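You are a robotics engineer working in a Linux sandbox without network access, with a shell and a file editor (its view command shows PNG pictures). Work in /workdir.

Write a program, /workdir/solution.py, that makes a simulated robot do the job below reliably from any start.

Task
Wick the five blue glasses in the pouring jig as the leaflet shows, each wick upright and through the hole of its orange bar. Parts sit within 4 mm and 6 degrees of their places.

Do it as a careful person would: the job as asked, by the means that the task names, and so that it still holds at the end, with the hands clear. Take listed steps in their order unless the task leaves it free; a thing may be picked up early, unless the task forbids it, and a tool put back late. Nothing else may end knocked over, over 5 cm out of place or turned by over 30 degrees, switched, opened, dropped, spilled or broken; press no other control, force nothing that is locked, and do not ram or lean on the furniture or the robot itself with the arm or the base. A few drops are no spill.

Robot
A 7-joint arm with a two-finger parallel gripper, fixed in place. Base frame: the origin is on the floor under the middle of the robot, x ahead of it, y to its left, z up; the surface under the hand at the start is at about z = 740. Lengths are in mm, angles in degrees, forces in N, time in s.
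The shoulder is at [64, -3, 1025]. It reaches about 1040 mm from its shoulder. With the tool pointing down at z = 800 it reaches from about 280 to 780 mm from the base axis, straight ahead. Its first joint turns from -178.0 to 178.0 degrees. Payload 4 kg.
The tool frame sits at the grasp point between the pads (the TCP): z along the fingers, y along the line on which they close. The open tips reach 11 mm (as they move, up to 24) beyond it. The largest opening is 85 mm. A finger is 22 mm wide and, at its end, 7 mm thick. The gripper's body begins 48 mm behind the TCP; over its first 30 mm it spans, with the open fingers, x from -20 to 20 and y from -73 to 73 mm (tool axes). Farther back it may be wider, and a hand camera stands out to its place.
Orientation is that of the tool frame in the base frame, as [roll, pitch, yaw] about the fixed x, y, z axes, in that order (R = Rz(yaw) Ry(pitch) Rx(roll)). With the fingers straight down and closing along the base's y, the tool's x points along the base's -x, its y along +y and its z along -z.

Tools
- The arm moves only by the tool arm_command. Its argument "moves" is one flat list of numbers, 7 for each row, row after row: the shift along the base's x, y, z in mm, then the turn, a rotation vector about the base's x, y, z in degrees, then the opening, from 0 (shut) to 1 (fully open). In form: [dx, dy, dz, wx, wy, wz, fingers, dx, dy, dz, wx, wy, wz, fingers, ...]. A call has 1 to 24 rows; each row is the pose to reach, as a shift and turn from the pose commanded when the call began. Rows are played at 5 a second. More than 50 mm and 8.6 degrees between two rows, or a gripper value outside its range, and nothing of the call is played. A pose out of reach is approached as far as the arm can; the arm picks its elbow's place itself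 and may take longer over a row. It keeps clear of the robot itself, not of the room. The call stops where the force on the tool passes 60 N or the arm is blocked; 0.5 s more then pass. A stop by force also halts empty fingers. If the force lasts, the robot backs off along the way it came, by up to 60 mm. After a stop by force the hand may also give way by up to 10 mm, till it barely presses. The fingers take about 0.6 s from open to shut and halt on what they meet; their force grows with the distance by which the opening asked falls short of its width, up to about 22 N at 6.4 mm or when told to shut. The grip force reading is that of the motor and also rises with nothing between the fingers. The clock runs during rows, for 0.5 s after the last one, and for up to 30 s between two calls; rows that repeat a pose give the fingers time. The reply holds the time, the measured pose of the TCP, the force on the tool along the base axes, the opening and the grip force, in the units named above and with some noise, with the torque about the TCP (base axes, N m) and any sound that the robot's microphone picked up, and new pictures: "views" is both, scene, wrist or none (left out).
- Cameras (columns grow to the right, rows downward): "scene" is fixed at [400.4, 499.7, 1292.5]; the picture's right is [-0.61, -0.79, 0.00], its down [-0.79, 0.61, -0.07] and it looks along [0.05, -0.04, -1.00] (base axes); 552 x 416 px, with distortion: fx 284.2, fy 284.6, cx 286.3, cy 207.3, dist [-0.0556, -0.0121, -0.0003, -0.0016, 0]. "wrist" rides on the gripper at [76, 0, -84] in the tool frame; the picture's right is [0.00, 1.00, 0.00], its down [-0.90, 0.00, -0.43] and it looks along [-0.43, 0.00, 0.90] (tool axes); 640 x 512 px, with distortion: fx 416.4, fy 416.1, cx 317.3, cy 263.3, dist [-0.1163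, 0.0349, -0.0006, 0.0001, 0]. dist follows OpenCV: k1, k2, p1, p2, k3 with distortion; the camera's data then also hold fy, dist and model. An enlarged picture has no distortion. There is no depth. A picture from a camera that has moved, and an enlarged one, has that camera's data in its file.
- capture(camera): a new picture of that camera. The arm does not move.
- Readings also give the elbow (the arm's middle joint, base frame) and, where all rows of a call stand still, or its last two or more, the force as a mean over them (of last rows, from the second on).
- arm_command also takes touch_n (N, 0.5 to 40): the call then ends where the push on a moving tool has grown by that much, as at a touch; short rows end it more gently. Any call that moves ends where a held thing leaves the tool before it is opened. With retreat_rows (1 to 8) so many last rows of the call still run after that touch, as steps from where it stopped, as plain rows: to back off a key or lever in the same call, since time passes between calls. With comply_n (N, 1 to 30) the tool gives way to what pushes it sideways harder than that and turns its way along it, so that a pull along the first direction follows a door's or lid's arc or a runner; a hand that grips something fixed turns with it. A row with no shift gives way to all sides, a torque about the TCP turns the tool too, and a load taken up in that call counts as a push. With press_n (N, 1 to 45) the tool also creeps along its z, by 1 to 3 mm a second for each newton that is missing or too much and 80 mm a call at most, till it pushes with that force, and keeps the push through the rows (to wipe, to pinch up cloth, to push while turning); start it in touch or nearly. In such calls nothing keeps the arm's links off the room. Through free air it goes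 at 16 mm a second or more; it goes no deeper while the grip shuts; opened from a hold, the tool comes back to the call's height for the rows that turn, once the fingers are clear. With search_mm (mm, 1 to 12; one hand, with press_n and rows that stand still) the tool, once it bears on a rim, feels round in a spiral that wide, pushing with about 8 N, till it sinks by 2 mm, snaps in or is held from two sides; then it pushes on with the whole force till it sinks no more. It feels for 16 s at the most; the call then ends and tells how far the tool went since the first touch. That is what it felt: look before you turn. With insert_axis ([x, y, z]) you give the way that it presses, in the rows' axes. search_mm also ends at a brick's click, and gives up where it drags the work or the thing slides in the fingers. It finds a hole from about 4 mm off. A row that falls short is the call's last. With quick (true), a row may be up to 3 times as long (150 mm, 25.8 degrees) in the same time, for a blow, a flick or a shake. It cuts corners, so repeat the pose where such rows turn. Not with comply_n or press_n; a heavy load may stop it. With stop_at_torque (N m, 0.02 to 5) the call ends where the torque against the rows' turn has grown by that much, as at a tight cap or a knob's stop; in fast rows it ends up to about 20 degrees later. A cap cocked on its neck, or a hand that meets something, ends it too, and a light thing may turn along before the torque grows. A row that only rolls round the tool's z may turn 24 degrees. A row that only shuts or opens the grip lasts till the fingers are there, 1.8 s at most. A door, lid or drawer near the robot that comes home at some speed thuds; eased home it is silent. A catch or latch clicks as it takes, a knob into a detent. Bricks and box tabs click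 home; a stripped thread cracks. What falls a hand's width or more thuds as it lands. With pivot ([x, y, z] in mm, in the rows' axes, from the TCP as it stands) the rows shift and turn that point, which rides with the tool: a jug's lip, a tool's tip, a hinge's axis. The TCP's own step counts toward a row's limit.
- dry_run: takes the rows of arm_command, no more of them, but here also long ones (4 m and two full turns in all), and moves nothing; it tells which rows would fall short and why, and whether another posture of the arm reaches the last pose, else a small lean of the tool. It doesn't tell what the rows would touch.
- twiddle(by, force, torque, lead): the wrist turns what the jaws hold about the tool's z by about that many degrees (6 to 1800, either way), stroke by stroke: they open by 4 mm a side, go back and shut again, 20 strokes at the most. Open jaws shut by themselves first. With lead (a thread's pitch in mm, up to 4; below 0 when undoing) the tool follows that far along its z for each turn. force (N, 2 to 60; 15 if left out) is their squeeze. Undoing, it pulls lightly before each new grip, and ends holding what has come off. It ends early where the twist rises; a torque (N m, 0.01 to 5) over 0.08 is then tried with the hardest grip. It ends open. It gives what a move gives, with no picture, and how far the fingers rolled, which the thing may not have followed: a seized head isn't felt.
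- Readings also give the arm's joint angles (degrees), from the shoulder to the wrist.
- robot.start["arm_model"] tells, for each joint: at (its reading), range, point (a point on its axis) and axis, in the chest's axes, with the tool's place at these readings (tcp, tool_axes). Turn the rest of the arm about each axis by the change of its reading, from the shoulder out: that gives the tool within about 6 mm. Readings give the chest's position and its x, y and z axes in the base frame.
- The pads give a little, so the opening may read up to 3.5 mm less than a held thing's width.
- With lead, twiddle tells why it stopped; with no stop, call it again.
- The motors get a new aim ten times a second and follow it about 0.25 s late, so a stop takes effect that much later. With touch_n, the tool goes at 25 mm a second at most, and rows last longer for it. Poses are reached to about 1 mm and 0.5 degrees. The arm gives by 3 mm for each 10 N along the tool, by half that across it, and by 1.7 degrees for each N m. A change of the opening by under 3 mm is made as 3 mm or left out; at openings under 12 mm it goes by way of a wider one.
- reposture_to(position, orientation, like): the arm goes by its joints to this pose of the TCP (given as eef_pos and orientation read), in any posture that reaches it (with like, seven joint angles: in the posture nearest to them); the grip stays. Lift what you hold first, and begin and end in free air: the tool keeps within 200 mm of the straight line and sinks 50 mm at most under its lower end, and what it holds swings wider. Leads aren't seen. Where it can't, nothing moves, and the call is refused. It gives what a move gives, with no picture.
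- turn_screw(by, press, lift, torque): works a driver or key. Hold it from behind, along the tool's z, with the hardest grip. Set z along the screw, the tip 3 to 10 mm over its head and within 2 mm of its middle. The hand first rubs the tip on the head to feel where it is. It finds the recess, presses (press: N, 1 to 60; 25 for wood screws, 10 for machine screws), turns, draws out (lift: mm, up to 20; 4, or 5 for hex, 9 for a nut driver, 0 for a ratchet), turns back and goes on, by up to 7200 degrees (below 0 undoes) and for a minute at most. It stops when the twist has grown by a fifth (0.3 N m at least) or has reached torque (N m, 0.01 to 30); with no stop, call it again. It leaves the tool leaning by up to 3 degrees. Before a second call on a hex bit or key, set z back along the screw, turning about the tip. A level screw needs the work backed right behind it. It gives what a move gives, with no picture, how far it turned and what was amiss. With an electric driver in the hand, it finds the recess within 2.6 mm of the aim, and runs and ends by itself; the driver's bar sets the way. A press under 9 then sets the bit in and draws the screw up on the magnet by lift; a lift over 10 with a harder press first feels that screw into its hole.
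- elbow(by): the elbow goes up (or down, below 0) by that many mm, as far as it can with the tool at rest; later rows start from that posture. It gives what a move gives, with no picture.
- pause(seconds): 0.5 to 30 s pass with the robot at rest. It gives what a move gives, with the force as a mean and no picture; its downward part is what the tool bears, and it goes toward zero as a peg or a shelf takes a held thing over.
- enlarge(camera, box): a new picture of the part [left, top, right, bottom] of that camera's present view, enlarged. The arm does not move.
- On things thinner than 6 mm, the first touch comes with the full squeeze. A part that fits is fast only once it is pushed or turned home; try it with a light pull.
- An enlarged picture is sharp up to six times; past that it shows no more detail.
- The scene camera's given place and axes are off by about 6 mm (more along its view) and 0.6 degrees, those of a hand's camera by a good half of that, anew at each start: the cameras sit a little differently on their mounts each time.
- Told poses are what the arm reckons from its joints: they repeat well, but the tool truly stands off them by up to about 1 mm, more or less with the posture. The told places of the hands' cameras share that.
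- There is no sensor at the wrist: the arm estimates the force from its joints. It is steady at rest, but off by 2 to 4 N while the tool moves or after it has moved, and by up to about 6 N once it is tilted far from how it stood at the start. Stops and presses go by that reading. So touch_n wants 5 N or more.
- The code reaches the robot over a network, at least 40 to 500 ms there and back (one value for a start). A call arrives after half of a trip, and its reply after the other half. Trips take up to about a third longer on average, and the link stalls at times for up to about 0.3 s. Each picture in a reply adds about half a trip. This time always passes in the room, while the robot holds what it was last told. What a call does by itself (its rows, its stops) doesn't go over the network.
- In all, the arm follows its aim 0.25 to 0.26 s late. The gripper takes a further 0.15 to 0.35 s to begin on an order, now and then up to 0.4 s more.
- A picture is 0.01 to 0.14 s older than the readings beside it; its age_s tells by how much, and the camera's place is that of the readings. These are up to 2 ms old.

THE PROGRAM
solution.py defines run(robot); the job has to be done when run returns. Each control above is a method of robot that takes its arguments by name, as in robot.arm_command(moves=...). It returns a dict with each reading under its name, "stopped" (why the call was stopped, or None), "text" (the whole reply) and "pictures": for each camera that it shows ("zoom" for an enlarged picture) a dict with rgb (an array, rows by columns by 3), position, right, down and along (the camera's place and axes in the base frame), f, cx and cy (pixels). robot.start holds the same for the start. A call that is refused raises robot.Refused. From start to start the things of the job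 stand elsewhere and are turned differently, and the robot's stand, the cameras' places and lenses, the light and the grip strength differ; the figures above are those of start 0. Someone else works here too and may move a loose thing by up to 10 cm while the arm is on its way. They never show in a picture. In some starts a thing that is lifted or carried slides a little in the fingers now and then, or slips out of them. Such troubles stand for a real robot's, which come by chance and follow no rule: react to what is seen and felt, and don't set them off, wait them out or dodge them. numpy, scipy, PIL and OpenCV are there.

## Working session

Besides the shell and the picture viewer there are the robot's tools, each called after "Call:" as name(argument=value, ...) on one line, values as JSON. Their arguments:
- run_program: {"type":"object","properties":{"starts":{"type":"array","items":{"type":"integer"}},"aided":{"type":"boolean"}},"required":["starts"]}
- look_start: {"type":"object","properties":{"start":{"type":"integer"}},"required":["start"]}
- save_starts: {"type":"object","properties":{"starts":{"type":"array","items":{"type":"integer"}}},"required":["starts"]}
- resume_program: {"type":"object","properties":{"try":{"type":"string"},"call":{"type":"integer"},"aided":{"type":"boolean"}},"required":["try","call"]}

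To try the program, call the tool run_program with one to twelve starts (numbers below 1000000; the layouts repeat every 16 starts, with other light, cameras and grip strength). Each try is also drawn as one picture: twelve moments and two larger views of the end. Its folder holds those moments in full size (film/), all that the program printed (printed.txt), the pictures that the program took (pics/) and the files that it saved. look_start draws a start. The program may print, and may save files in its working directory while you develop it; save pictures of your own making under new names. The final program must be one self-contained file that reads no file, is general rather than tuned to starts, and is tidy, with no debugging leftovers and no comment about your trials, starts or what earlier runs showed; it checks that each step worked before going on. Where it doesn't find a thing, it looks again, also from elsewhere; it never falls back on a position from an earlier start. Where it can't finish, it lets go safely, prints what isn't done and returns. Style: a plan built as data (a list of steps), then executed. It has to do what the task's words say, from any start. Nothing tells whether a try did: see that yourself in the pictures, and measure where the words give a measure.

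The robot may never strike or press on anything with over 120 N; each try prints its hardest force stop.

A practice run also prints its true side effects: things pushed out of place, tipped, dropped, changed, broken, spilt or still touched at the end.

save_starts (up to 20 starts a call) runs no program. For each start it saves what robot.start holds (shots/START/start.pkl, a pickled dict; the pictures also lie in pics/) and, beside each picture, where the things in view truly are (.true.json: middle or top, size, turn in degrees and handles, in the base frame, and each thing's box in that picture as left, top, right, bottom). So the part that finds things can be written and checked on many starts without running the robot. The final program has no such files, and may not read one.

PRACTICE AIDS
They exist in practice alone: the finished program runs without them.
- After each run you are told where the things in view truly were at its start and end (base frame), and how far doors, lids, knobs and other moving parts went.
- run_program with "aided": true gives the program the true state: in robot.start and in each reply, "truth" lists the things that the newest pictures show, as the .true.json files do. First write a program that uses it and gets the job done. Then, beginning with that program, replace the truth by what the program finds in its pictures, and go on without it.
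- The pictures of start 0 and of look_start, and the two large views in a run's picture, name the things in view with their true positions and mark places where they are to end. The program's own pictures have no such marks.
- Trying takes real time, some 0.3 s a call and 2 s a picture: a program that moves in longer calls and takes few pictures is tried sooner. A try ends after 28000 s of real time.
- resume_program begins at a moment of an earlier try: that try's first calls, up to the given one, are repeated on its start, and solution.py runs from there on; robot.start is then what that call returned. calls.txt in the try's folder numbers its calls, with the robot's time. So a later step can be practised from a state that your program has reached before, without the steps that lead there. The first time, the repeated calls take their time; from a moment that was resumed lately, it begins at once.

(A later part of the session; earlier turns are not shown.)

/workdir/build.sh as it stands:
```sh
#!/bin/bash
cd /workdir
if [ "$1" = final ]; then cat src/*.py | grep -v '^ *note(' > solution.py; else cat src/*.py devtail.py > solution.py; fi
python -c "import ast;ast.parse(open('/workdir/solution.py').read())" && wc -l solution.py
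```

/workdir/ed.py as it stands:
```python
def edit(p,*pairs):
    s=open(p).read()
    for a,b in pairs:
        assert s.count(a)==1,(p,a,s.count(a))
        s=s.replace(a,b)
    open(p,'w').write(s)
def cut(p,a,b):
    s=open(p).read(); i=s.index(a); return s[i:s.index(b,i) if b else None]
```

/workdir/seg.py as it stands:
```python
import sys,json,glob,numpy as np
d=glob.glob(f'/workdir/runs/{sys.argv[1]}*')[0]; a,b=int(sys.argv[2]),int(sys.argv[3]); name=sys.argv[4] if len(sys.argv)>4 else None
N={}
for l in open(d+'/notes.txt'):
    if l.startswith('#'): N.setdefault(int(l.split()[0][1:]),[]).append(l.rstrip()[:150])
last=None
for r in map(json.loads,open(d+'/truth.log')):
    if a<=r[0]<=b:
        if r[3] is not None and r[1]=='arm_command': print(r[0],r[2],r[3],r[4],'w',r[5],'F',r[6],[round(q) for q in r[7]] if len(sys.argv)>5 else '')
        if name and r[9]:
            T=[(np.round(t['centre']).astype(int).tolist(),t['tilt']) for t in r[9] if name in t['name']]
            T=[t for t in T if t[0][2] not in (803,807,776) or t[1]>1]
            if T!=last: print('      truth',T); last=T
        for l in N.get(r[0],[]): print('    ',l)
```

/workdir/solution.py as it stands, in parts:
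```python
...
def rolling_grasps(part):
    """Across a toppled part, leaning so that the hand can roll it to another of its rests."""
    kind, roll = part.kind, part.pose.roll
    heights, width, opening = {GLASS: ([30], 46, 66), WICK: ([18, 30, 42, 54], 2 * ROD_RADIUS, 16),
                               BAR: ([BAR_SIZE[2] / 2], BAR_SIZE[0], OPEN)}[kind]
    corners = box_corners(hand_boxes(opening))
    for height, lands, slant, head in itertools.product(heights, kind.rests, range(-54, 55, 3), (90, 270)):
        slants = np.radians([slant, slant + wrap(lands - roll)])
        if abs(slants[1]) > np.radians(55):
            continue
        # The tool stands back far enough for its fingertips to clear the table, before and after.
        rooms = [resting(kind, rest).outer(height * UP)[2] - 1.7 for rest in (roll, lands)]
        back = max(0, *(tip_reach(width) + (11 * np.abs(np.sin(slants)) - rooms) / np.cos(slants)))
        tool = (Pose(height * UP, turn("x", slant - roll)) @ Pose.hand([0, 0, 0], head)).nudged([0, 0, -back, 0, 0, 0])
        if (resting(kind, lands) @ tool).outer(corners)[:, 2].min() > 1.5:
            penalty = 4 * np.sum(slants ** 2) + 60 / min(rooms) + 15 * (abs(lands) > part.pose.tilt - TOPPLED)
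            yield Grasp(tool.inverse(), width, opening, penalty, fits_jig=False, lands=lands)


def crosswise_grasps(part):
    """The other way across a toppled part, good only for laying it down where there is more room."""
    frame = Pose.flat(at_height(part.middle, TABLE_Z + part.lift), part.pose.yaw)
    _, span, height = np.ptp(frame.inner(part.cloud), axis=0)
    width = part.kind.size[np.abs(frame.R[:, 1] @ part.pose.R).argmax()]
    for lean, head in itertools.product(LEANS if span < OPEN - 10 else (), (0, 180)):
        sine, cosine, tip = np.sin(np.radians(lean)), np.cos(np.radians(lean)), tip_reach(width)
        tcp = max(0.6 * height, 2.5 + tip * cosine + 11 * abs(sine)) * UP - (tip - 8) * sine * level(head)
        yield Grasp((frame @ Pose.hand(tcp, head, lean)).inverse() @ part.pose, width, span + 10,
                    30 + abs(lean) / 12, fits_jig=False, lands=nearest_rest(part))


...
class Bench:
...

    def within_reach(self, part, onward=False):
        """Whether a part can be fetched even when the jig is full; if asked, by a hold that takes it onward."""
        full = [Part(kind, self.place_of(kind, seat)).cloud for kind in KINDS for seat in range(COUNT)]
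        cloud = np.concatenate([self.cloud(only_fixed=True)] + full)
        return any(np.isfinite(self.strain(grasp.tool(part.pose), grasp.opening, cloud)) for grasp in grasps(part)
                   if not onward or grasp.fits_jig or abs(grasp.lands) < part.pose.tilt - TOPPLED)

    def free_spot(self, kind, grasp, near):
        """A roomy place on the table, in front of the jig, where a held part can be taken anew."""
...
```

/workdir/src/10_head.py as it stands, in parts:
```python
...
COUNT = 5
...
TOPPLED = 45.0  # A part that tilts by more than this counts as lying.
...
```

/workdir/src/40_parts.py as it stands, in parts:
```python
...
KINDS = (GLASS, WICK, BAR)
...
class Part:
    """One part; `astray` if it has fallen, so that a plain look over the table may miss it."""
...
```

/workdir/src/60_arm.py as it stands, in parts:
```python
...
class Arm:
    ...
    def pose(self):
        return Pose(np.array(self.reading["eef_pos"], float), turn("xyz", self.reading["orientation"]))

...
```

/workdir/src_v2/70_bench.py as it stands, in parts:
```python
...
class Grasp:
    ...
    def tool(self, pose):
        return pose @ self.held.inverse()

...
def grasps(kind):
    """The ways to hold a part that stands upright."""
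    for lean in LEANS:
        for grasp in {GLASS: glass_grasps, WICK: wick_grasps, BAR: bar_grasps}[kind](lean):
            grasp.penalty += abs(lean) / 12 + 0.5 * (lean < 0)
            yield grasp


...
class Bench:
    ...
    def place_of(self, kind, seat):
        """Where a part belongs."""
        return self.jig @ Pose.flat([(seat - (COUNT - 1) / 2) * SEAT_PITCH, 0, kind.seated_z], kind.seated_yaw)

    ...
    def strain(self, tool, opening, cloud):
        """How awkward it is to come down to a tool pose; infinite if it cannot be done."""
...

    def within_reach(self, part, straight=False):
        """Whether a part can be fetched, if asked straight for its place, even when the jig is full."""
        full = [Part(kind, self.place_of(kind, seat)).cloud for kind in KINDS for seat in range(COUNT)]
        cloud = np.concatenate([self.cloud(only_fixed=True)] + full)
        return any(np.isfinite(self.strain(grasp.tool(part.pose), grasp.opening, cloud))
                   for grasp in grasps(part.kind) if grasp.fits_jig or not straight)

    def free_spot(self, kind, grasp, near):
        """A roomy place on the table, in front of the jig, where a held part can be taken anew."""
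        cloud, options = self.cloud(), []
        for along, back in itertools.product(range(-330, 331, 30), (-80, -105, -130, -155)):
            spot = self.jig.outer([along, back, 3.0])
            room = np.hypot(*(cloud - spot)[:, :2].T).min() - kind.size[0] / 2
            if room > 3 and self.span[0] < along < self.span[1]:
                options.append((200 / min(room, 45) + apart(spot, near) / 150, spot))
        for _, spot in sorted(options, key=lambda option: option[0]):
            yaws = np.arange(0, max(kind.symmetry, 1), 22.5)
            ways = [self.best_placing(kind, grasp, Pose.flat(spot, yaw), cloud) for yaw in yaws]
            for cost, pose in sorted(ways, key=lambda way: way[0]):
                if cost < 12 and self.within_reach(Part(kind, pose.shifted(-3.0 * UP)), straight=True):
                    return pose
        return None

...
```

```bash
cd /workdir && python - <<'E'
from ed import *
edit('src/70_bench.py',
("+ 15 * (abs(lands) > part.pose.tilt - TOPPLED)","+ 30 * (abs(lands) > part.pose.tilt - TOPPLED)"),
("                    30 + abs(lean) / 12, fits_jig","                    45 + abs(lean) / 12, fits_jig"),
(cut('src/70_bench.py','    def within_reach','    def free_spot'),
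'''    def within_reach(self, part, onward=False):
        """Whether a part can be fetched even when the jig is full; if asked, by a hold that takes it onward."""
        full = [Part(kind, self.place_of(kind, seat)).cloud for kind in KINDS for seat in range(COUNT)]
        cloud = self.cloud() if part.toppled else np.concatenate([self.cloud(only_fixed=True)] + full)
        return any(np.isfinite(self.strain(grasp.tool(part.pose), grasp.opening, cloud)) for grasp in grasps(part)
                   if not onward or grasp.fits_jig or abs(grasp.lands) < part.pose.tilt - TOPPLED)

'''))
E
./build.sh; grep -n "within_reach" src/*.py; (timeout 560 python t34.py 1 48 > o1.txt 2>&1 & timeout 560 python t34.py 2 48 > o2.txt 2>&1; wait); cat o1.txt o2.txt | grep -E "STILL|NO|views|Err"; cat o1.txt o2.txt | wc -l
```

```text
1753 solution.py
src/70_bench.py:211:    def within_reach(self, part, onward=False):
src/70_bench.py:231:                if cost < 12 and self.within_reach(Part(kind, pose.shifted(-3 * UP)), onward=True):
src/80_job.py:297:            if not self.bench.seated and not self.bench.within_reach(part):
7 wick 95 [268.0, -99.0] 172 NOGRASP 1s
10 wick 95 [-135.0, -122.0] -95 NOGRASP 1s
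1 bar 90 [-188.0, -54.0] 6 NOGRASP 1s
7 wick 95 [200.0, -36.0] -39 NOGRASP 1s
7 wick 95 [244.0, 45.0] -153 NOGRASP 1s
8 glass 84 [-218.0, 96.0] -175 NOGRASP 0s
13 wick 95 [85.0, -108.0] -24 NOGRASP 1s
14 glass 84 [236.0, 78.0] 163 NOGRASP 1s
96
```

```bash
cd /workdir && ./build.sh && cat exp7.py >> solution.py
```

```text
1753 solution.py
```

Call:
run_program(starts=[240,241,242,243,244,245,246,247], aided=true)

```text
start 240: the program ran to its end; ended at 1227 s after 586 calls; force stops 0; side effects: none; picture: runs/019_start240/film.png
truly, at the start (base frame, mm): blue flower glass middle [264.0, 460.0, 770.0], turned -159.0 degrees; long wick middle [623.0, 86.0, 794.0], turned -45.0 degrees; centring bar middle [329.0, 612.0, 747.0], turned 145.0 degrees; blue flower glass middle [146.0, 546.0, 770.0], turned -148.0 degrees; long wick middle [653.0, 116.0, 794.0], turned -45.0 degrees; centring bar middle [284.0, 366.0, 747.0], turned 162.0 degrees; blue flower glass middle [224.0, 705.0, 770.0], turned -52.0 degrees; long wick middle [682.0, 145.0, 794.0], turned -45.0 degrees; centring bar middle [526.0, 166.0, 747.0], turned 113.0 degrees; blue flower glass middle [219.0, 592.0, 770.0], turned 70.0 degrees; long wick middle [712.0, 175.0, 794.0], turned -45.0 degrees; centring bar middle [461.0, 320.0, 747.0], turned 29.0 degrees; blue flower glass middle [369.0, 716.0, 770.0], turned 21.0 degrees; long wick middle [742.0, 205.0, 794.0], turned -45.0 degrees; centring bar middle [744.0, 89.0, 747.0], turned 85.0 degrees; wicking leaflet middle [597.0, 468.0, 883.0], turned -51.0 degrees
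truly, at the end (base frame, mm): blue flower glass middle [598.0, 273.0, 776.0], turned 45.0 degrees; long wick middle [598.0, 273.0, 803.0], turned -99.0 degrees; centring bar middle [491.0, 378.0, 807.0], turned 135.0 degrees; blue flower glass middle [544.0, 326.0, 776.0], turned 180.0 degrees; long wick middle [544.0, 325.0, 803.0], turned -169.0 degrees; centring bar middle [544.0, 326.0, 807.0], turned 136.0 degrees; blue flower glass middle [438.0, 432.0, 776.0], turned 135.0 degrees; long wick middle [491.0, 379.0, 803.0], turned -150.0 degrees; centring bar middle [597.0, 273.0, 807.0], turned 135.0 degrees; blue flower glass middle [491.0, 379.0, 776.0], turned 45.0 degrees; long wick middle [438.0, 431.0, 803.0], turned -165.0 degrees; centring bar middle [385.0, 484.0, 807.0], turned -45.0 degrees; blue flower glass middle [385.0, 485.0, 776.0], turned 135.0 degrees; long wick middle [385.0, 485.0, 803.0], turned -93.0 degrees; centring bar middle [438.0, 432.0, 807.0], turned 135.0 degrees; wicking leaflet middle [597.0, 468.0, 883.0], turned -51.0 degrees
glass at seat 5: the held thing left the tool (injected)
glass at seat 3: the glass is not as it was seen
wick at seat 5: the held thing left the tool (injected)
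wick at seat 5: the wick does not sit in its place
bar at seat 4: the held thing left the tool (injected)
Done.

start 241: the program ran to its end; ended at 975 s after 534 calls; force stops 0; side effects: none; picture: runs/019_start241/film.png
truly, at the start (base frame, mm): blue flower glass middle [284.0, 291.0, 770.0], turned -30.0 degrees; long wick middle [729.0, -91.0, 794.0], turned -45.0 degrees; centring bar middle [284.0, 397.0, 747.0], turned -133.0 degrees; blue flower glass middle [361.0, 351.0, 770.0], turned 37.0 degrees; long wick middle [759.0, -61.0, 794.0], turned -45.0 degrees; centring bar middle [468.0, 509.0, 747.0], turned -77.0 degrees; blue flower glass middle [466.0, 234.0, 770.0], turned 124.0 degrees; long wick middle [788.0, -32.0, 794.0], turned -45.0 degrees; centring bar middle [448.0, 133.0, 747.0], turned -56.0 degrees; blue flower glass middle [422.0, 401.0, 770.0], turned 49.0 degrees; long wick middle [818.0, -2.0, 794.0], turned -45.0 degrees; centring bar middle [583.0, 95.0, 747.0], turned 23.0 degrees; blue flower glass middle [332.0, 448.0, 770.0], turned -11.0 degrees; long wick middle [848.0, 28.0, 794.0], turned -45.0 degrees; centring bar middle [663.0, 30.0, 747.0], turned 46.0 degrees; matchbox middle [56.0, 424.0, 758.0], turned -45.0 degrees
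truly, at the end (base frame, mm): blue flower glass middle [704.0, 96.0, 776.0], turned -135.0 degrees; long wick middle [703.0, 96.0, 803.0], turned -9.0 degrees; centring bar middle [598.0, 202.0, 807.0], turned 135.0 degrees; blue flower glass middle [651.0, 150.0, 776.0], turned 45.0 degrees; long wick middle [650.0, 149.0, 803.0], turned -146.0 degrees; centring bar middle [650.0, 148.0, 807.0], turned 135.0 degrees; blue flower glass middle [545.0, 255.0, 776.0], turned 45.0 degrees; long wick middle [597.0, 201.0, 803.0], turned 41.0 degrees; centring bar middle [703.0, 96.0, 807.0], turned -45.0 degrees; blue flower glass middle [598.0, 201.0, 776.0], turned -134.0 degrees; long wick middle [544.0, 254.0, 803.0], turned 53.0 degrees; centring bar middle [490.0, 306.0, 807.0], turned 135.0 degrees; blue flower glass middle [491.0, 308.0, 776.0], turned -180.0 degrees; long wick middle [491.0, 307.0, 803.0], turned 46.0 degrees; centring bar middle [545.0, 255.0, 807.0], turned 135.0 degrees; wicking leaflet middle [707.0, 285.0, 883.0], turned -52.0 degrees
glass at seat 1: the held thing left the tool (injected)
wick at seat 5: the held thing left the tool (injected)
bar at seat 5: the fingers did not close on the bar
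bar at seat 1: the held thing left the tool (injected)
Done.

start 242: the program ran to its end; ended at 2556 s after 941 calls; force stops 0; side effects: wicking glass4 broken; picture: runs/019_start242/film.png
truly, at the start (base frame, mm): blue flower glass middle [289.0, 524.0, 770.0], turned -12.0 degrees; long wick middle [623.0, 86.0, 794.0], turned -45.0 degrees; centring bar middle [283.0, 421.0, 747.0], turned 44.0 degrees; blue flower glass middle [312.0, 752.0, 770.0], turned 178.0 degrees; long wick middle [653.0, 116.0, 794.0], turned -45.0 degrees; centring bar middle [437.0, 287.0, 747.0], turned 173.0 degrees; blue flower glass middle [339.0, 653.0, 770.0], turned 5.0 degrees; long wick middle [682.0, 145.0, 794.0], turned -45.0 degrees; centring bar middle [518.0, 181.0, 747.0], turned -20.0 degrees; blue flower glass middle [243.0, 688.0, 770.0], turned -103.0 degrees; long wick middle [712.0, 175.0, 794.0], turned -45.0 degrees; centring bar middle [558.0, 45.0, 747.0], turned -125.0 degrees; blue flower glass middle [168.0, 505.0, 770.0], turned 60.0 degrees; long wick middle [742.0, 205.0, 794.0], turned -45.0 degrees; centring bar middle [724.0, 258.0, 747.0], turned 121.0 degrees; matchbox middle [-50.0, 601.0, 758.0], turned -45.0 degrees
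truly, at the end (base frame, mm): blue flower glass middle [597.0, 272.0, 776.0], turned -135.0 degrees; long wick middle [623.0, 86.0, 794.0], turned -45.0 degrees; centring bar middle [287.0, 425.0, 747.0], turned 45.0 degrees; blue flower glass middle [438.0, 431.0, 776.0], turned 45.0 degrees; long wick middle [653.0, 116.0, 794.0], turned -45.0 degrees; centring bar middle [437.0, 287.0, 747.0], turned 173.0 degrees; blue flower glass middle [544.0, 325.0, 776.0], turned -90.0 degrees; long wick middle [682.0, 145.0, 794.0], turned -45.0 degrees; centring bar middle [518.0, 181.0, 747.0], turned -20.0 degrees; blue flower glass middle [491.0, 379.0, 776.0], turned 90.0 degrees; long wick middle [712.0, 175.0, 794.0], turned -45.0 degrees; centring bar middle [558.0, 45.0, 747.0], turned -125.0 degrees; long wick middle [742.0, 205.0, 794.0], turned -45.0 degrees; centring bar middle [724.0, 258.0, 747.0], turned 121.0 degrees; wicking leaflet middle [594.0, 493.0, 883.0], turned -47.0 degrees
glass at seat 5: stopped in row 7: the held thing left the tool; the commanded pose is now the measured one
glass at seat 5: the glass is not as it was seen
glass at seat 1: the held thing left the tool (injected)
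glass at seat 1: no part for this step is within reach
glass at seat 1: no part for this step is within reach
glass at seat 1: no part for this step is within reach
glass at seat 1: no part for this step is within reach
glass at seat 1: no part for this step is within reach
glass at seat 1: no part for this step is within reach
glass at seat 1: no part for this step is within reach
Not done: glass at seat 1; wick at seat 5; wick at seat 4; wick at seat 3; wick at seat 2; wick at seat 1; bar at seat 5; bar at seat 4; bar at seat 3; bar at seat 2; bar at seat 1; look over seat 1; look over seat 2; look over seat 3; look over seat 4; look over seat 5; take the hand away

start 243: the program ran to its end; ended at 1688 s after 828 calls; force stops 0; side effects: none; picture: runs/019_start243/film.png
truly, at the start (base frame, mm): blue flower glass middle [532.0, 108.0, 770.0], turned -117.0 degrees; long wick middle [729.0, -20.0, 794.0], turned -45.0 degrees; centring bar middle [316.0, 492.0, 747.0], turned 18.0 degrees; blue flower glass middle [205.0, 485.0, 770.0], turned -133.0 degrees; long wick middle [759.0, 9.0, 794.0], turned -45.0 degrees; centring bar middle [654.0, 23.0, 747.0], turned 156.0 degrees; blue flower glass middle [395.0, 605.0, 770.0], turned -165.0 degrees; long wick middle [788.0, 39.0, 794.0], turned -45.0 degrees; centring bar middle [482.0, 248.0, 747.0], turned 9.0 degrees; blue flower glass middle [352.0, 287.0, 770.0], turned -25.0 degrees; long wick middle [818.0, 69.0, 794.0], turned -45.0 degrees; centring bar middle [835.0, 189.0, 747.0], turned 159.0 degrees; blue flower glass middle [412.0, 364.0, 770.0], turned 8.0 degrees; long wick middle [848.0, 99.0, 794.0], turned -45.0 degrees; centring bar middle [724.0, 101.0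, 747.0], turned -80.0 degrees; wicking leaflet middle [671.0, 411.0, 883.0], turned -48.0 degrees
truly, at the end (base frame, mm): blue flower glass middle [490.0, 378.0, 776.0], turned -45.0 degrees; long wick middle [704.0, 167.0, 803.0], turned -27.0 degrees; centring bar middle [704.0, 167.0, 807.0], turned 135.0 degrees; blue flower glass middle [651.0, 220.0, 776.0], turned -135.0 degrees; long wick middle [650.0, 219.0, 803.0], turned -135.0 degrees; centring bar middle [598.0, 273.0, 807.0], turned -45.0 degrees; blue flower glass middle [544.0, 326.0, 776.0], turned -180.0 degrees; long wick middle [597.0, 273.0, 803.0], turned -117.0 degrees; centring bar middle [650.0, 220.0, 807.0], turned -45.0 degrees; blue flower glass middle [703.0, 166.0, 776.0], turned -90.0 degrees; long wick middle [544.0, 326.0, 803.0], turned -13.0 degrees; centring bar middle [492.0, 378.0, 807.0], turned -45.0 degrees; blue flower glass middle [598.0, 273.0, 776.0], turned -45.0 degrees; long wick middle [492.0, 378.0, 803.0], turned 39.0 degrees; centring bar middle [544.0, 326.0, 807.0], turned 135.0 degrees; wicking leaflet middle [671.0, 411.0, 883.0], turned -48.0 degrees
glass at seat 4: the held thing left the tool (injected)
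wick at seat 2: stopped in row 17: the held thing left the tool; the commanded pose is now the measured one
wick at seat 1: the held thing left the tool (injected)
wick at seat 1: the wick slid in the fingers
bar at seat 1: the held thing left the tool (injected)
Done.

start 244: the program ran to its end; ended at 1645 s after 790 calls; force stops 0; side effects: none; picture: runs/019_start244/film.png
truly, at the start (base frame, mm): blue flower glass middle [238.0, 547.0, 770.0], turned 61.0 degrees; long wick middle [588.0, 50.0, 794.0], turned -45.0 degrees; centring bar middle [202.0, 345.0, 747.0], turned -101.0 degrees; blue flower glass middle [328.0, 588.0, 770.0], turned 111.0 degrees; long wick middle [617.0, 80.0, 794.0], turned -45.0 degrees; centring bar middle [493.0, 117.0, 747.0], turned 131.0 degrees; blue flower glass middle [294.0, 389.0, 770.0], turned -3.0 degrees; long wick middle [647.0, 110.0, 794.0], turned -45.0 degrees; centring bar middle [562.0, 155.0, 747.0], turned 50.0 degrees; blue flower glass middle [117.0, 489.0, 770.0], turned 36.0 degrees; long wick middle [677.0, 139.0, 794.0], turned -45.0 degrees; centring bar middle [643.0, 188.0, 747.0], turned 177.0 degrees; blue flower glass middle [263.0, 631.0, 770.0], turned -140.0 degrees; long wick middle [706.0, 169.0, 794.0], turned -45.0 degrees; centring bar middle [361.0, 301.0, 747.0], turned -1.0 degrees; wicking leaflet middle [566.0, 453.0, 883.0], turned -45.0 degrees
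truly, at the end (base frame, mm): blue flower glass middle [562.0, 237.0, 776.0], turned 0.0 degrees; long wick middle [561.0, 236.0, 803.0], turned 11.0 degrees; centring bar middle [562.0, 237.0, 807.0], turned 135.0 degrees; blue flower glass middle [402.0, 397.0, 776.0], turned 135.0 degrees; long wick middle [509.0, 290.0, 803.0], turned 15.0 degrees; centring bar middle [349.0, 449.0, 807.0], turned 135.0 degrees; blue flower glass middle [349.0, 450.0, 776.0], turned -134.0 degrees; long wick middle [455.0, 343.0, 803.0], turned -168.0 degrees; centring bar middle [456.0, 343.0, 807.0], turned 135.0 degrees; blue flower glass middle [509.0, 290.0, 776.0], turned 0.0 degrees; long wick middle [402.0, 396.0, 803.0], turned -150.0 degrees; centring bar middle [403.0, 395.0, 807.0], turned -45.0 degrees; blue flower glass middle [455.0, 344.0, 776.0], turned -135.0 degrees; long wick middle [349.0, 449.0, 803.0], turned 110.0 degrees; centring bar middle [509.0, 290.0, 807.0], turned 135.0 degrees; wicking leaflet middle [566.0, 453.0, 883.0], turned -45.0 degrees
glass at seat 5: stopped in row 9: the held thing left the tool; the commanded pose is now the measured one
glass at seat 2: the held thing left the tool (injected)
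wick at seat 2: the wick slid in the fingers
wick at seat 1: the held thing left the tool (injected)
bar at seat 2: the held thing left the tool (injected)
bar at seat 2: the bar does not sit in its place
bar at seat 2: the bar met something above its place
bar at seat 2: the bar is not as it was seen
Done.

start 245: the program ran to its end; ended at 2991 s after 1002 calls; force stops 0; side effects: none; picture: runs/019_start245/film.png
truly, at the start (base frame, mm): blue flower glass middle [482.0, 98.0, 770.0], turned -131.0 degrees; long wick middle [501.0, -430.0, 794.0], turned -90.0 degrees; centring bar middle [509.0, 26.0, 747.0], turned -78.0 degrees; blue flower glass middle [564.0, 248.0, 770.0], turned 5.0 degrees; long wick middle [543.0, -430.0, 794.0], turned -90.0 degrees; centring bar middle [530.0, -57.0, 747.0], turned 148.0 degrees; blue flower glass middle [614.0, 166.0, 770.0], turned 36.0 degrees; long wick middle [585.0, -430.0, 794.0], turned -90.0 degrees; centring bar middle [524.0, -173.0, 747.0], turned 156.0 degrees; blue flower glass middle [726.0, 110.0, 770.0], turned -84.0 degrees; long wick middle [627.0, -430.0, 794.0], turned -90.0 degrees; centring bar middle [441.0, -200.0, 747.0], turned 126.0 degrees; blue flower glass middle [777.0, 200.0, 770.0], turned -54.0 degrees; long wick middle [669.0, -430.0, 794.0], turned -90.0 degrees; centring bar middle [497.0, -340.0, 747.0], turned 133.0 degrees; matchbox middle [390.0, 410.0, 758.0], turned -90.0 degrees
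truly, at the end (base frame, mm): blue flower glass middle [615.0, -281.0, 776.0], turned -180.0 degrees; long wick middle [501.0, -430.0, 794.0], turned -90.0 degrees; centring bar middle [509.0, 26.0, 747.0], turned -78.0 degrees; blue flower glass middle [501.0, -154.0, 770.0], turned -106.0 degrees; long wick middle [543.0, -430.0, 794.0], turned -90.0 degrees; centring bar middle [530.0, -57.0, 747.0], turned 148.0 degrees; blue flower glass middle [614.0, -206.0, 776.0], turned -134.0 degrees; long wick middle [585.0, -430.0, 794.0], turned -90.0 degrees; centring bar middle [481.0, -200.0, 747.0], turned -141.0 degrees; blue flower glass middle [616.0, -130.0, 776.0], turned 45.0 degrees; long wick middle [627.0, -430.0, 794.0], turned -90.0 degrees; centring bar middle [423.0, -211.0, 747.0], turned 123.0 degrees; blue flower glass middle [615.0, -55.0, 776.0], turned 0.0 degrees; long wick middle [669.0, -430.0, 794.0], turned -90.0 degrees; centring bar middle [497.0, -340.0, 747.0], turned 133.0 degrees; wicking leaflet middle [745.0, -157.0, 883.0], turned -90.0 degrees
glass at seat 3: the held thing left the tool (injected)
glass at seat 3: the glass does not sit in its place
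glass at seat 1: no part for this step is within reach
glass at seat 1: no part for this step is within reach
glass at seat 1: no part for this step is within reach
glass at seat 1: no part for this step is within reach
glass at seat 1: no part for this step is within reach
glass at seat 1: no part for this step is within reach
glass at seat 1: no part for this step is within reach
glass at seat 1: no part for this step is within reach
Not done: glass at seat 1; wick at seat 5; wick at seat 4; wick at seat 3; wick at seat 2; wick at seat 1; bar at seat 5; bar at seat 4; bar at seat 3; bar at seat 2; bar at seat 1; look over seat 1; look over seat 2; look over seat 3; look over seat 4; look over seat 5; take the hand away

start 246: the program ran to its end; ended at 1117 s after 543 calls; force stops 0; side effects: none; picture: runs/019_start246/film.png
truly, at the start (base frame, mm): blue flower glass middle [323.0, 568.0, 770.0], turned -111.0 degrees; long wick middle [694.0, -56.0, 794.0], turned -45.0 degrees; centring bar middle [402.0, 314.0, 747.0], turned -137.0 degrees; blue flower glass middle [219.0, 448.0, 770.0], turned -128.0 degrees; long wick middle [723.0, -26.0, 794.0], turned -45.0 degrees; centring bar middle [508.0, 181.0, 747.0], turned -8.0 degrees; blue flower glass middle [291.0, 351.0, 770.0], turned 63.0 degrees; long wick middle [753.0, 4.0, 794.0], turned -45.0 degrees; centring bar middle [583.0, 74.0, 747.0], turned -95.0 degrees; blue flower glass middle [351.0, 459.0, 770.0], turned 121.0 degrees; long wick middle [783.0, 33.0, 794.0], turned -45.0 degrees; centring bar middle [360.0, 241.0, 747.0], turned 99.0 degrees; blue flower glass middle [438.0, 541.0, 770.0], turned -96.0 degrees; long wick middle [812.0, 63.0, 794.0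], turned -45.0 degrees; centring bar middle [751.0, -104.0, 747.0], turned 157.0 degrees; wicking leaflet middle [647.0, 346.0, 883.0], turned -42.0 degrees
truly, at the end (base frame, mm): blue flower glass middle [509.0, 290.0, 776.0], turned -90.0 degrees; long wick middle [668.0, 130.0, 803.0], turned -15.0 degrees; centring bar middle [615.0, 183.0, 807.0], turned 135.0 degrees; blue flower glass middle [615.0, 185.0, 776.0], turned -136.0 degrees; long wick middle [615.0, 183.0, 803.0], turned -150.0 degrees; centring bar middle [456.0, 342.0, 807.0], turned 135.0 degrees; blue flower glass middle [667.0, 130.0, 776.0], turned 135.0 degrees; long wick middle [562.0, 237.0, 803.0], turned 63.0 degrees; centring bar middle [562.0, 237.0, 807.0], turned -45.0 degrees; blue flower glass middle [564.0, 237.0, 776.0], turned 89.0 degrees; long wick middle [510.0, 290.0, 803.0], turned 63.0 degrees; centring bar middle [668.0, 130.0, 807.0], turned 135.0 degrees; blue flower glass middle [456.0, 343.0, 776.0], turned -44.0 degrees; long wick middle [456.0, 343.0, 803.0], turned 121.0 degrees; centring bar middle [509.0, 290.0, 807.0], turned -45.0 degrees; wicking leaflet middle [647.0, 346.0, 883.0], turned -42.0 degrees
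glass at seat 2: the held thing left the tool (injected)
glass at seat 2: the glass does not sit in its place
wick at seat 5: the held thing left the tool (injected)
bar at seat 2: the held thing left the tool (injected)
Done.

start 247: the program ran to its end; ended at 1332 s after 646 calls; force stops 0; side effects: none; picture: runs/019_start247/film.png
truly, at the start (base frame, mm): blue flower glass middle [164.0, 540.0, 770.0], turned -105.0 degrees; long wick middle [658.0, 121.0, 794.0], turned -45.0 degrees; centring bar middle [372.0, 412.0, 747.0], turned -6.0 degrees; blue flower glass middle [286.0, 597.0, 770.0], turned -141.0 degrees; long wick middle [688.0, 151.0, 794.0], turned -45.0 degrees; centring bar middle [583.0, 201.0, 747.0], turned -161.0 degrees; blue flower glass middle [152.0, 661.0, 770.0], turned -137.0 degrees; long wick middle [718.0, 181.0, 794.0], turned -45.0 degrees; centring bar middle [306.0, 511.0, 747.0], turned -22.0 degrees; blue flower glass middle [323.0, 668.0, 770.0], turned 117.0 degrees; long wick middle [747.0, 210.0, 794.0], turned -45.0 degrees; centring bar middle [506.0, 299.0, 747.0], turned -26.0 degrees; blue flower glass middle [401.0, 769.0, 770.0], turned 168.0 degrees; long wick middle [777.0, 240.0, 794.0], turned -45.0 degrees; centring bar middle [709.0, 76.0, 747.0], turned 150.0 degrees; wicking leaflet middle [577.0, 539.0, 883.0], turned -45.0 degrees
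truly, at the end (base frame, mm): blue flower glass middle [421.0, 518.0, 776.0], turned 0.0 degrees; long wick middle [633.0, 308.0, 803.0], turned -20.0 degrees; centring bar middle [526.0, 413.0, 807.0], turned -45.0 degrees; blue flower glass middle [633.0, 307.0, 776.0], turned 90.0 degrees; long wick middle [580.0, 361.0, 803.0], turned -150.0 degrees; centring bar middle [580.0, 361.0, 807.0], turned -45.0 degrees; blue flower glass middle [580.0, 362.0, 776.0], turned -180.0 degrees; long wick middle [527.0, 414.0, 803.0], turned -117.0 degrees; centring bar middle [632.0, 307.0, 807.0], turned 135.0 degrees; blue flower glass middle [526.0, 414.0, 776.0], turned 179.0 degrees; long wick middle [474.0, 467.0, 803.0], turned -56.0 degrees; centring bar middle [421.0, 520.0, 807.0], turned -45.0 degrees; blue flower glass middle [472.0, 466.0, 776.0], turned 135.0 degrees; long wick middle [420.0, 520.0, 803.0], turned 10.0 degrees; centring bar middle [474.0, 466.0, 807.0], turned 135.0 degrees; wicking leaflet middle [577.0, 539.0, 883.0], turned -45.0 degrees
glass at seat 5: the held thing left the tool (injected)
glass at seat 5: the glass does not sit in its place
wick at seat 3: the held thing left the tool (injected)
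bar at seat 1: the held thing left the tool (injected)
Done.
```

```bash
cd /workdir; python rep.py 019_start242 019_start245 2>/dev/null | grep -v elbow | cut -c1-150 | head -70
```

```text
== 019_start242
   #27 t69 STOP stopped in row 7: the held thing left the tool; the commanded pose is now the measured one
   #27 t69 PRINT glass at seat 5: stopped in row 7: the held thing left the tool; the commanded pose is now the measured one
   #37 t85 HUNT glass -155.80 4 [264.0 381.6 759.5|84.0 0.0 -8.9] 0.57
   #53 t116 EXAMINE glass 5 [265.0 381.4 759.5|84.0 0.0 -7.9] 0.74
   #64 t148 sight glass [293.1 515.7 740.0|0.0 0.0 25.0] 0.00
   #64 t148 PRINT glass at seat 5: the glass is not as it was seen
   #132 held glass [ 0.   1.8 -0.9 -0.   1.9  2.7] 0.9  err [ 1.4 -3.1 -0.7] tilt 1.8/0 dyaw 2.8
   #141 t300 inspect glass [-2.4 -0.8 -0.0|0.0 -0.0 87.0] 0.99 [0.0 0.0 7.0|0.0 0.0 -0.0] 0.00
   #141 t300 ADJUST glass 2
   #163 held glass [ 0.1 -1.1 -9.8 -1.2 -0.1 -0.4] 0.99  err [ 0.9 -1.1 -1. ] tilt 1.3/1 dyaw -0.5
   #183 t386 SOUND {'heard': 'crash'}
   #183 t386 INJECT glass carry [-54.0, -134.0, 92.0]
   #183 t386 PRINT glass at seat 1: the held thing left the tool (injected)
   #193 t401 HUNT glass -54.68 4 None 0.00
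   #222 t520 HUNT glass 0 4 None 0.00
   #230 t535 HUNT glass -300 4 None 0.00
   #238 t548 HUNT glass 300 4 None 0.00
   #268 t663 HUNT glass 0 4 None 0.00
   #276 t677 HUNT glass -300 4 None 0.00
   #284 t690 HUNT glass 300 4 None 0.00
   #298 t708 PRINT glass at seat 1: no part for this step is within reach
   #329 t826 HUNT glass 0 4 None 0.00
   #337 t841 HUNT glass -300 4 None 0.00
   #345 t854 HUNT glass 300 4 None 0.00
   #375 t972 HUNT glass 0 4 None 0.00
   #383 t986 HUNT glass -300 4 None 0.00
   #391 t999 HUNT glass 300 4 None 0.00
   #405 t1017 PRINT glass at seat 1: no part for this step is within reach
   #436 t1136 HUNT glass 0 4 None 0.00
   #444 t1151 HUNT glass -300 4 None 0.00
   #452 t1164 HUNT glass 300 4 None 0.00
   #482 t1284 HUNT glass 0 4 None 0.00
   #490 t1298 HUNT glass -300 4 None 0.00
   #498 t1311 HUNT glass 300 4 None 0.00
   #512 t1329 PRINT glass at seat 1: no part for this step is within reach
   #543 t1452 HUNT glass 0 4 None 0.00
   #551 t1467 HUNT glass -300 4 None 0.00
   #559 t1480 HUNT glass 300 4 None 0.00
   #589 t1591 HUNT glass 0 4 None 0.00
   #597 t1606 HUNT glass -300 4 None 0.00
   #605 t1618 HUNT glass 300 4 None 0.00
   #619 t1637 PRINT glass at seat 1: no part for this step is within reach
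   #650 t1758 HUNT glass 0 4 None 0.00
   #658 t1773 HUNT glass -300 4 None 0.00
   #666 t1786 HUNT glass 300 4 None 0.00
   #696 t1905 HUNT glass 0 4 None 0.00
   #704 t1919 HUNT glass -300 4 None 0.00
   #712 t1932 HUNT glass 300 4 None 0.00
   #726 t1950 PRINT glass at seat 1: no part for this step is within reach
   #757 t2072 HUNT glass 0 4 None 0.00
   #765 t2086 HUNT glass -300 4 None 0.00
   #773 t2099 HUNT glass 300 4 None 0.00
   #803 t2217 HUNT glass 0 4 None 0.00
   #811 t2231 HUNT glass -300 4 None 0.00
   #819 t2244 HUNT glass 300 4 None 0.00
   #833 t2262 PRINT glass at seat 1: no part for this step is within reach
   #864 t2371 HUNT glass 0 4 None 0.00
   #872 t2385 HUNT glass -300 4 None 0.00
   #880 t2399 HUNT glass 300 4 None 0.00
   #910 t2506 HUNT glass 0 4 None 0.00
   #918 t2520 HUNT glass -300 4 None 0.00
   #926 t2533 HUNT glass 300 4 None 0.00
   #940 t2551 PRINT glass at seat 1: no part for this step is within reach
   #941 t2556 PRINT Not done: glass at seat 1; wick at seat 5; wick at seat 4; wick at seat 3; wick at seat 2; wick at seat 1; bar at seat 5; bar at s
   #941 t2556 real time 2518.47 cpu 923.84
== 019_start245
   #69 t164 INJECT glass carry [0.0, -0.0, 76.0]
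   #69 t164 PRINT glass at seat 3: the held thing left the tool (injected)
   #88 t202 inspect glass [2.7 -1.2 -0.0|0.0 0.0 124.3] 0.19 [0.0 0.0 7.0|0.0 0.0 0.0] 0.00
```

```bash
cd /workdir && python rep.py 019_start245 2>/dev/null | grep -v elbow | cut -c1-150 | head -40; python seg.py 019_start245 66 135 glass | grep truth | cut -c1-200;  python seg.py 019_start245 66 400 bar | grep truth | cut -c1-200 | uniq | head -5
```

```text
== 019_start245
   #69 t164 INJECT glass carry [0.0, -0.0, 76.0]
   #69 t164 PRINT glass at seat 3: the held thing left the tool (injected)
   #88 t202 inspect glass [2.7 -1.2 -0.0|0.0 0.0 124.3] 0.19 [0.0 0.0 7.0|0.0 0.0 0.0] 0.00
   #93 t212 inspect glass [-2.8 -1.4 -0.0|-0.0 0.0 105.4] 0.19 [0.0 0.0 7.0|0.0 0.0 0.0] 0.00
   #93 t212 PRINT glass at seat 3: the glass does not sit in its place
   #124 t343 HUNT glass 0 4 [499.9 -161.9 740.0|-0.0 -0.0 -58.5] 0.25
   #133 t365 HUNT glass -300 4 None 0.00
   #142 t380 HUNT glass 300 4 None 0.00
   #172 t507 HUNT glass 0 4 [498.0 -161.4 740.0|0.0 -0.0 -106.4] 0.24
   #180 t527 HUNT glass -300 4 None 0.00
   #189 t543 HUNT glass 300 4 None 0.00
   #244 t653 PRINT glass at seat 1: no part for this step is within reach
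   #275 t777 HUNT glass 0 4 [493.4 -153.0 740.0|-0.0 0.0 -105.5] 0.22
   #283 t797 HUNT glass -300 4 None 0.00
   #291 t811 HUNT glass 300 4 None 0.00
   #322 t936 HUNT glass 0 4 [521.9 -136.7 759.5|84.0 0.0 -50.2] 0.23
   #330 t956 HUNT glass -300 4 None 0.00
   #338 t969 HUNT glass 300 4 None 0.00
   #352 t989 PRINT glass at seat 1: no part for this step is within reach
   #383 t1121 HUNT glass 0 4 [518.4 -150.4 790.0|97.2 0.0 -77.5] 0.21
   #391 t1141 HUNT glass -300 4 None 0.00
   #399 t1155 HUNT glass 300 4 None 0.00
   #430 t1288 HUNT glass 0 4 [497.5 -160.3 740.0|-0.0 -0.0 -107.3] 0.21
   #438 t1308 HUNT glass -300 4 None 0.00
   #447 t1323 HUNT glass 300 4 None 0.00
   #461 t1343 PRINT glass at seat 1: no part for this step is within reach
   #492 t1466 HUNT glass 0 4 [499.4 -162.2 740.0|0.0 0.0 -59.6] 0.22
   #500 t1484 HUNT glass -300 4 None 0.00
   #508 t1498 HUNT glass 300 4 None 0.00
   #539 t1630 HUNT glass 0 4 [500.7 -161.5 740.0|0.0 -0.0 -105.0] 0.24
   #547 t1650 HUNT glass -300 4 None 0.00
   #555 t1664 HUNT glass 300 4 None 0.00
   #569 t1684 PRINT glass at seat 1: no part for this step is within reach
   #600 t1810 HUNT glass 0 4 [480.2 -176.1 787.6|100.3 0.0 136.7] 0.20
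   #608 t1829 HUNT glass -300 4 None 0.00
   #616 t1843 HUNT glass 300 4 None 0.00
   #647 t1970 HUNT glass 0 4 [515.9 -154.7 784.4|84.0 0.0 -90.5] 0.23
   #655 t1990 HUNT glass -300 4 None 0.00
   #663 t2003 HUNT glass 300 4 None 0.00
      truth [([565, 248, 840], 0), ([726, 110, 770], 0), ([777, 200, 770], 0)]
      truth [([501, -154, 770], 180), ([726, 110, 770], 0), ([777, 200, 770], 0)]
      truth [([509, 26, 747], 0), ([530, -57, 747], 0), ([524, -173, 747], 0), ([441, -200, 747], 0), ([497, -340, 747], 0)]
      truth [([509, 26, 747], 0), ([530, -57, 747], 0), ([481, -200, 747], 0), ([423, -211, 747], 0), ([497, -340, 747], 0)]
```

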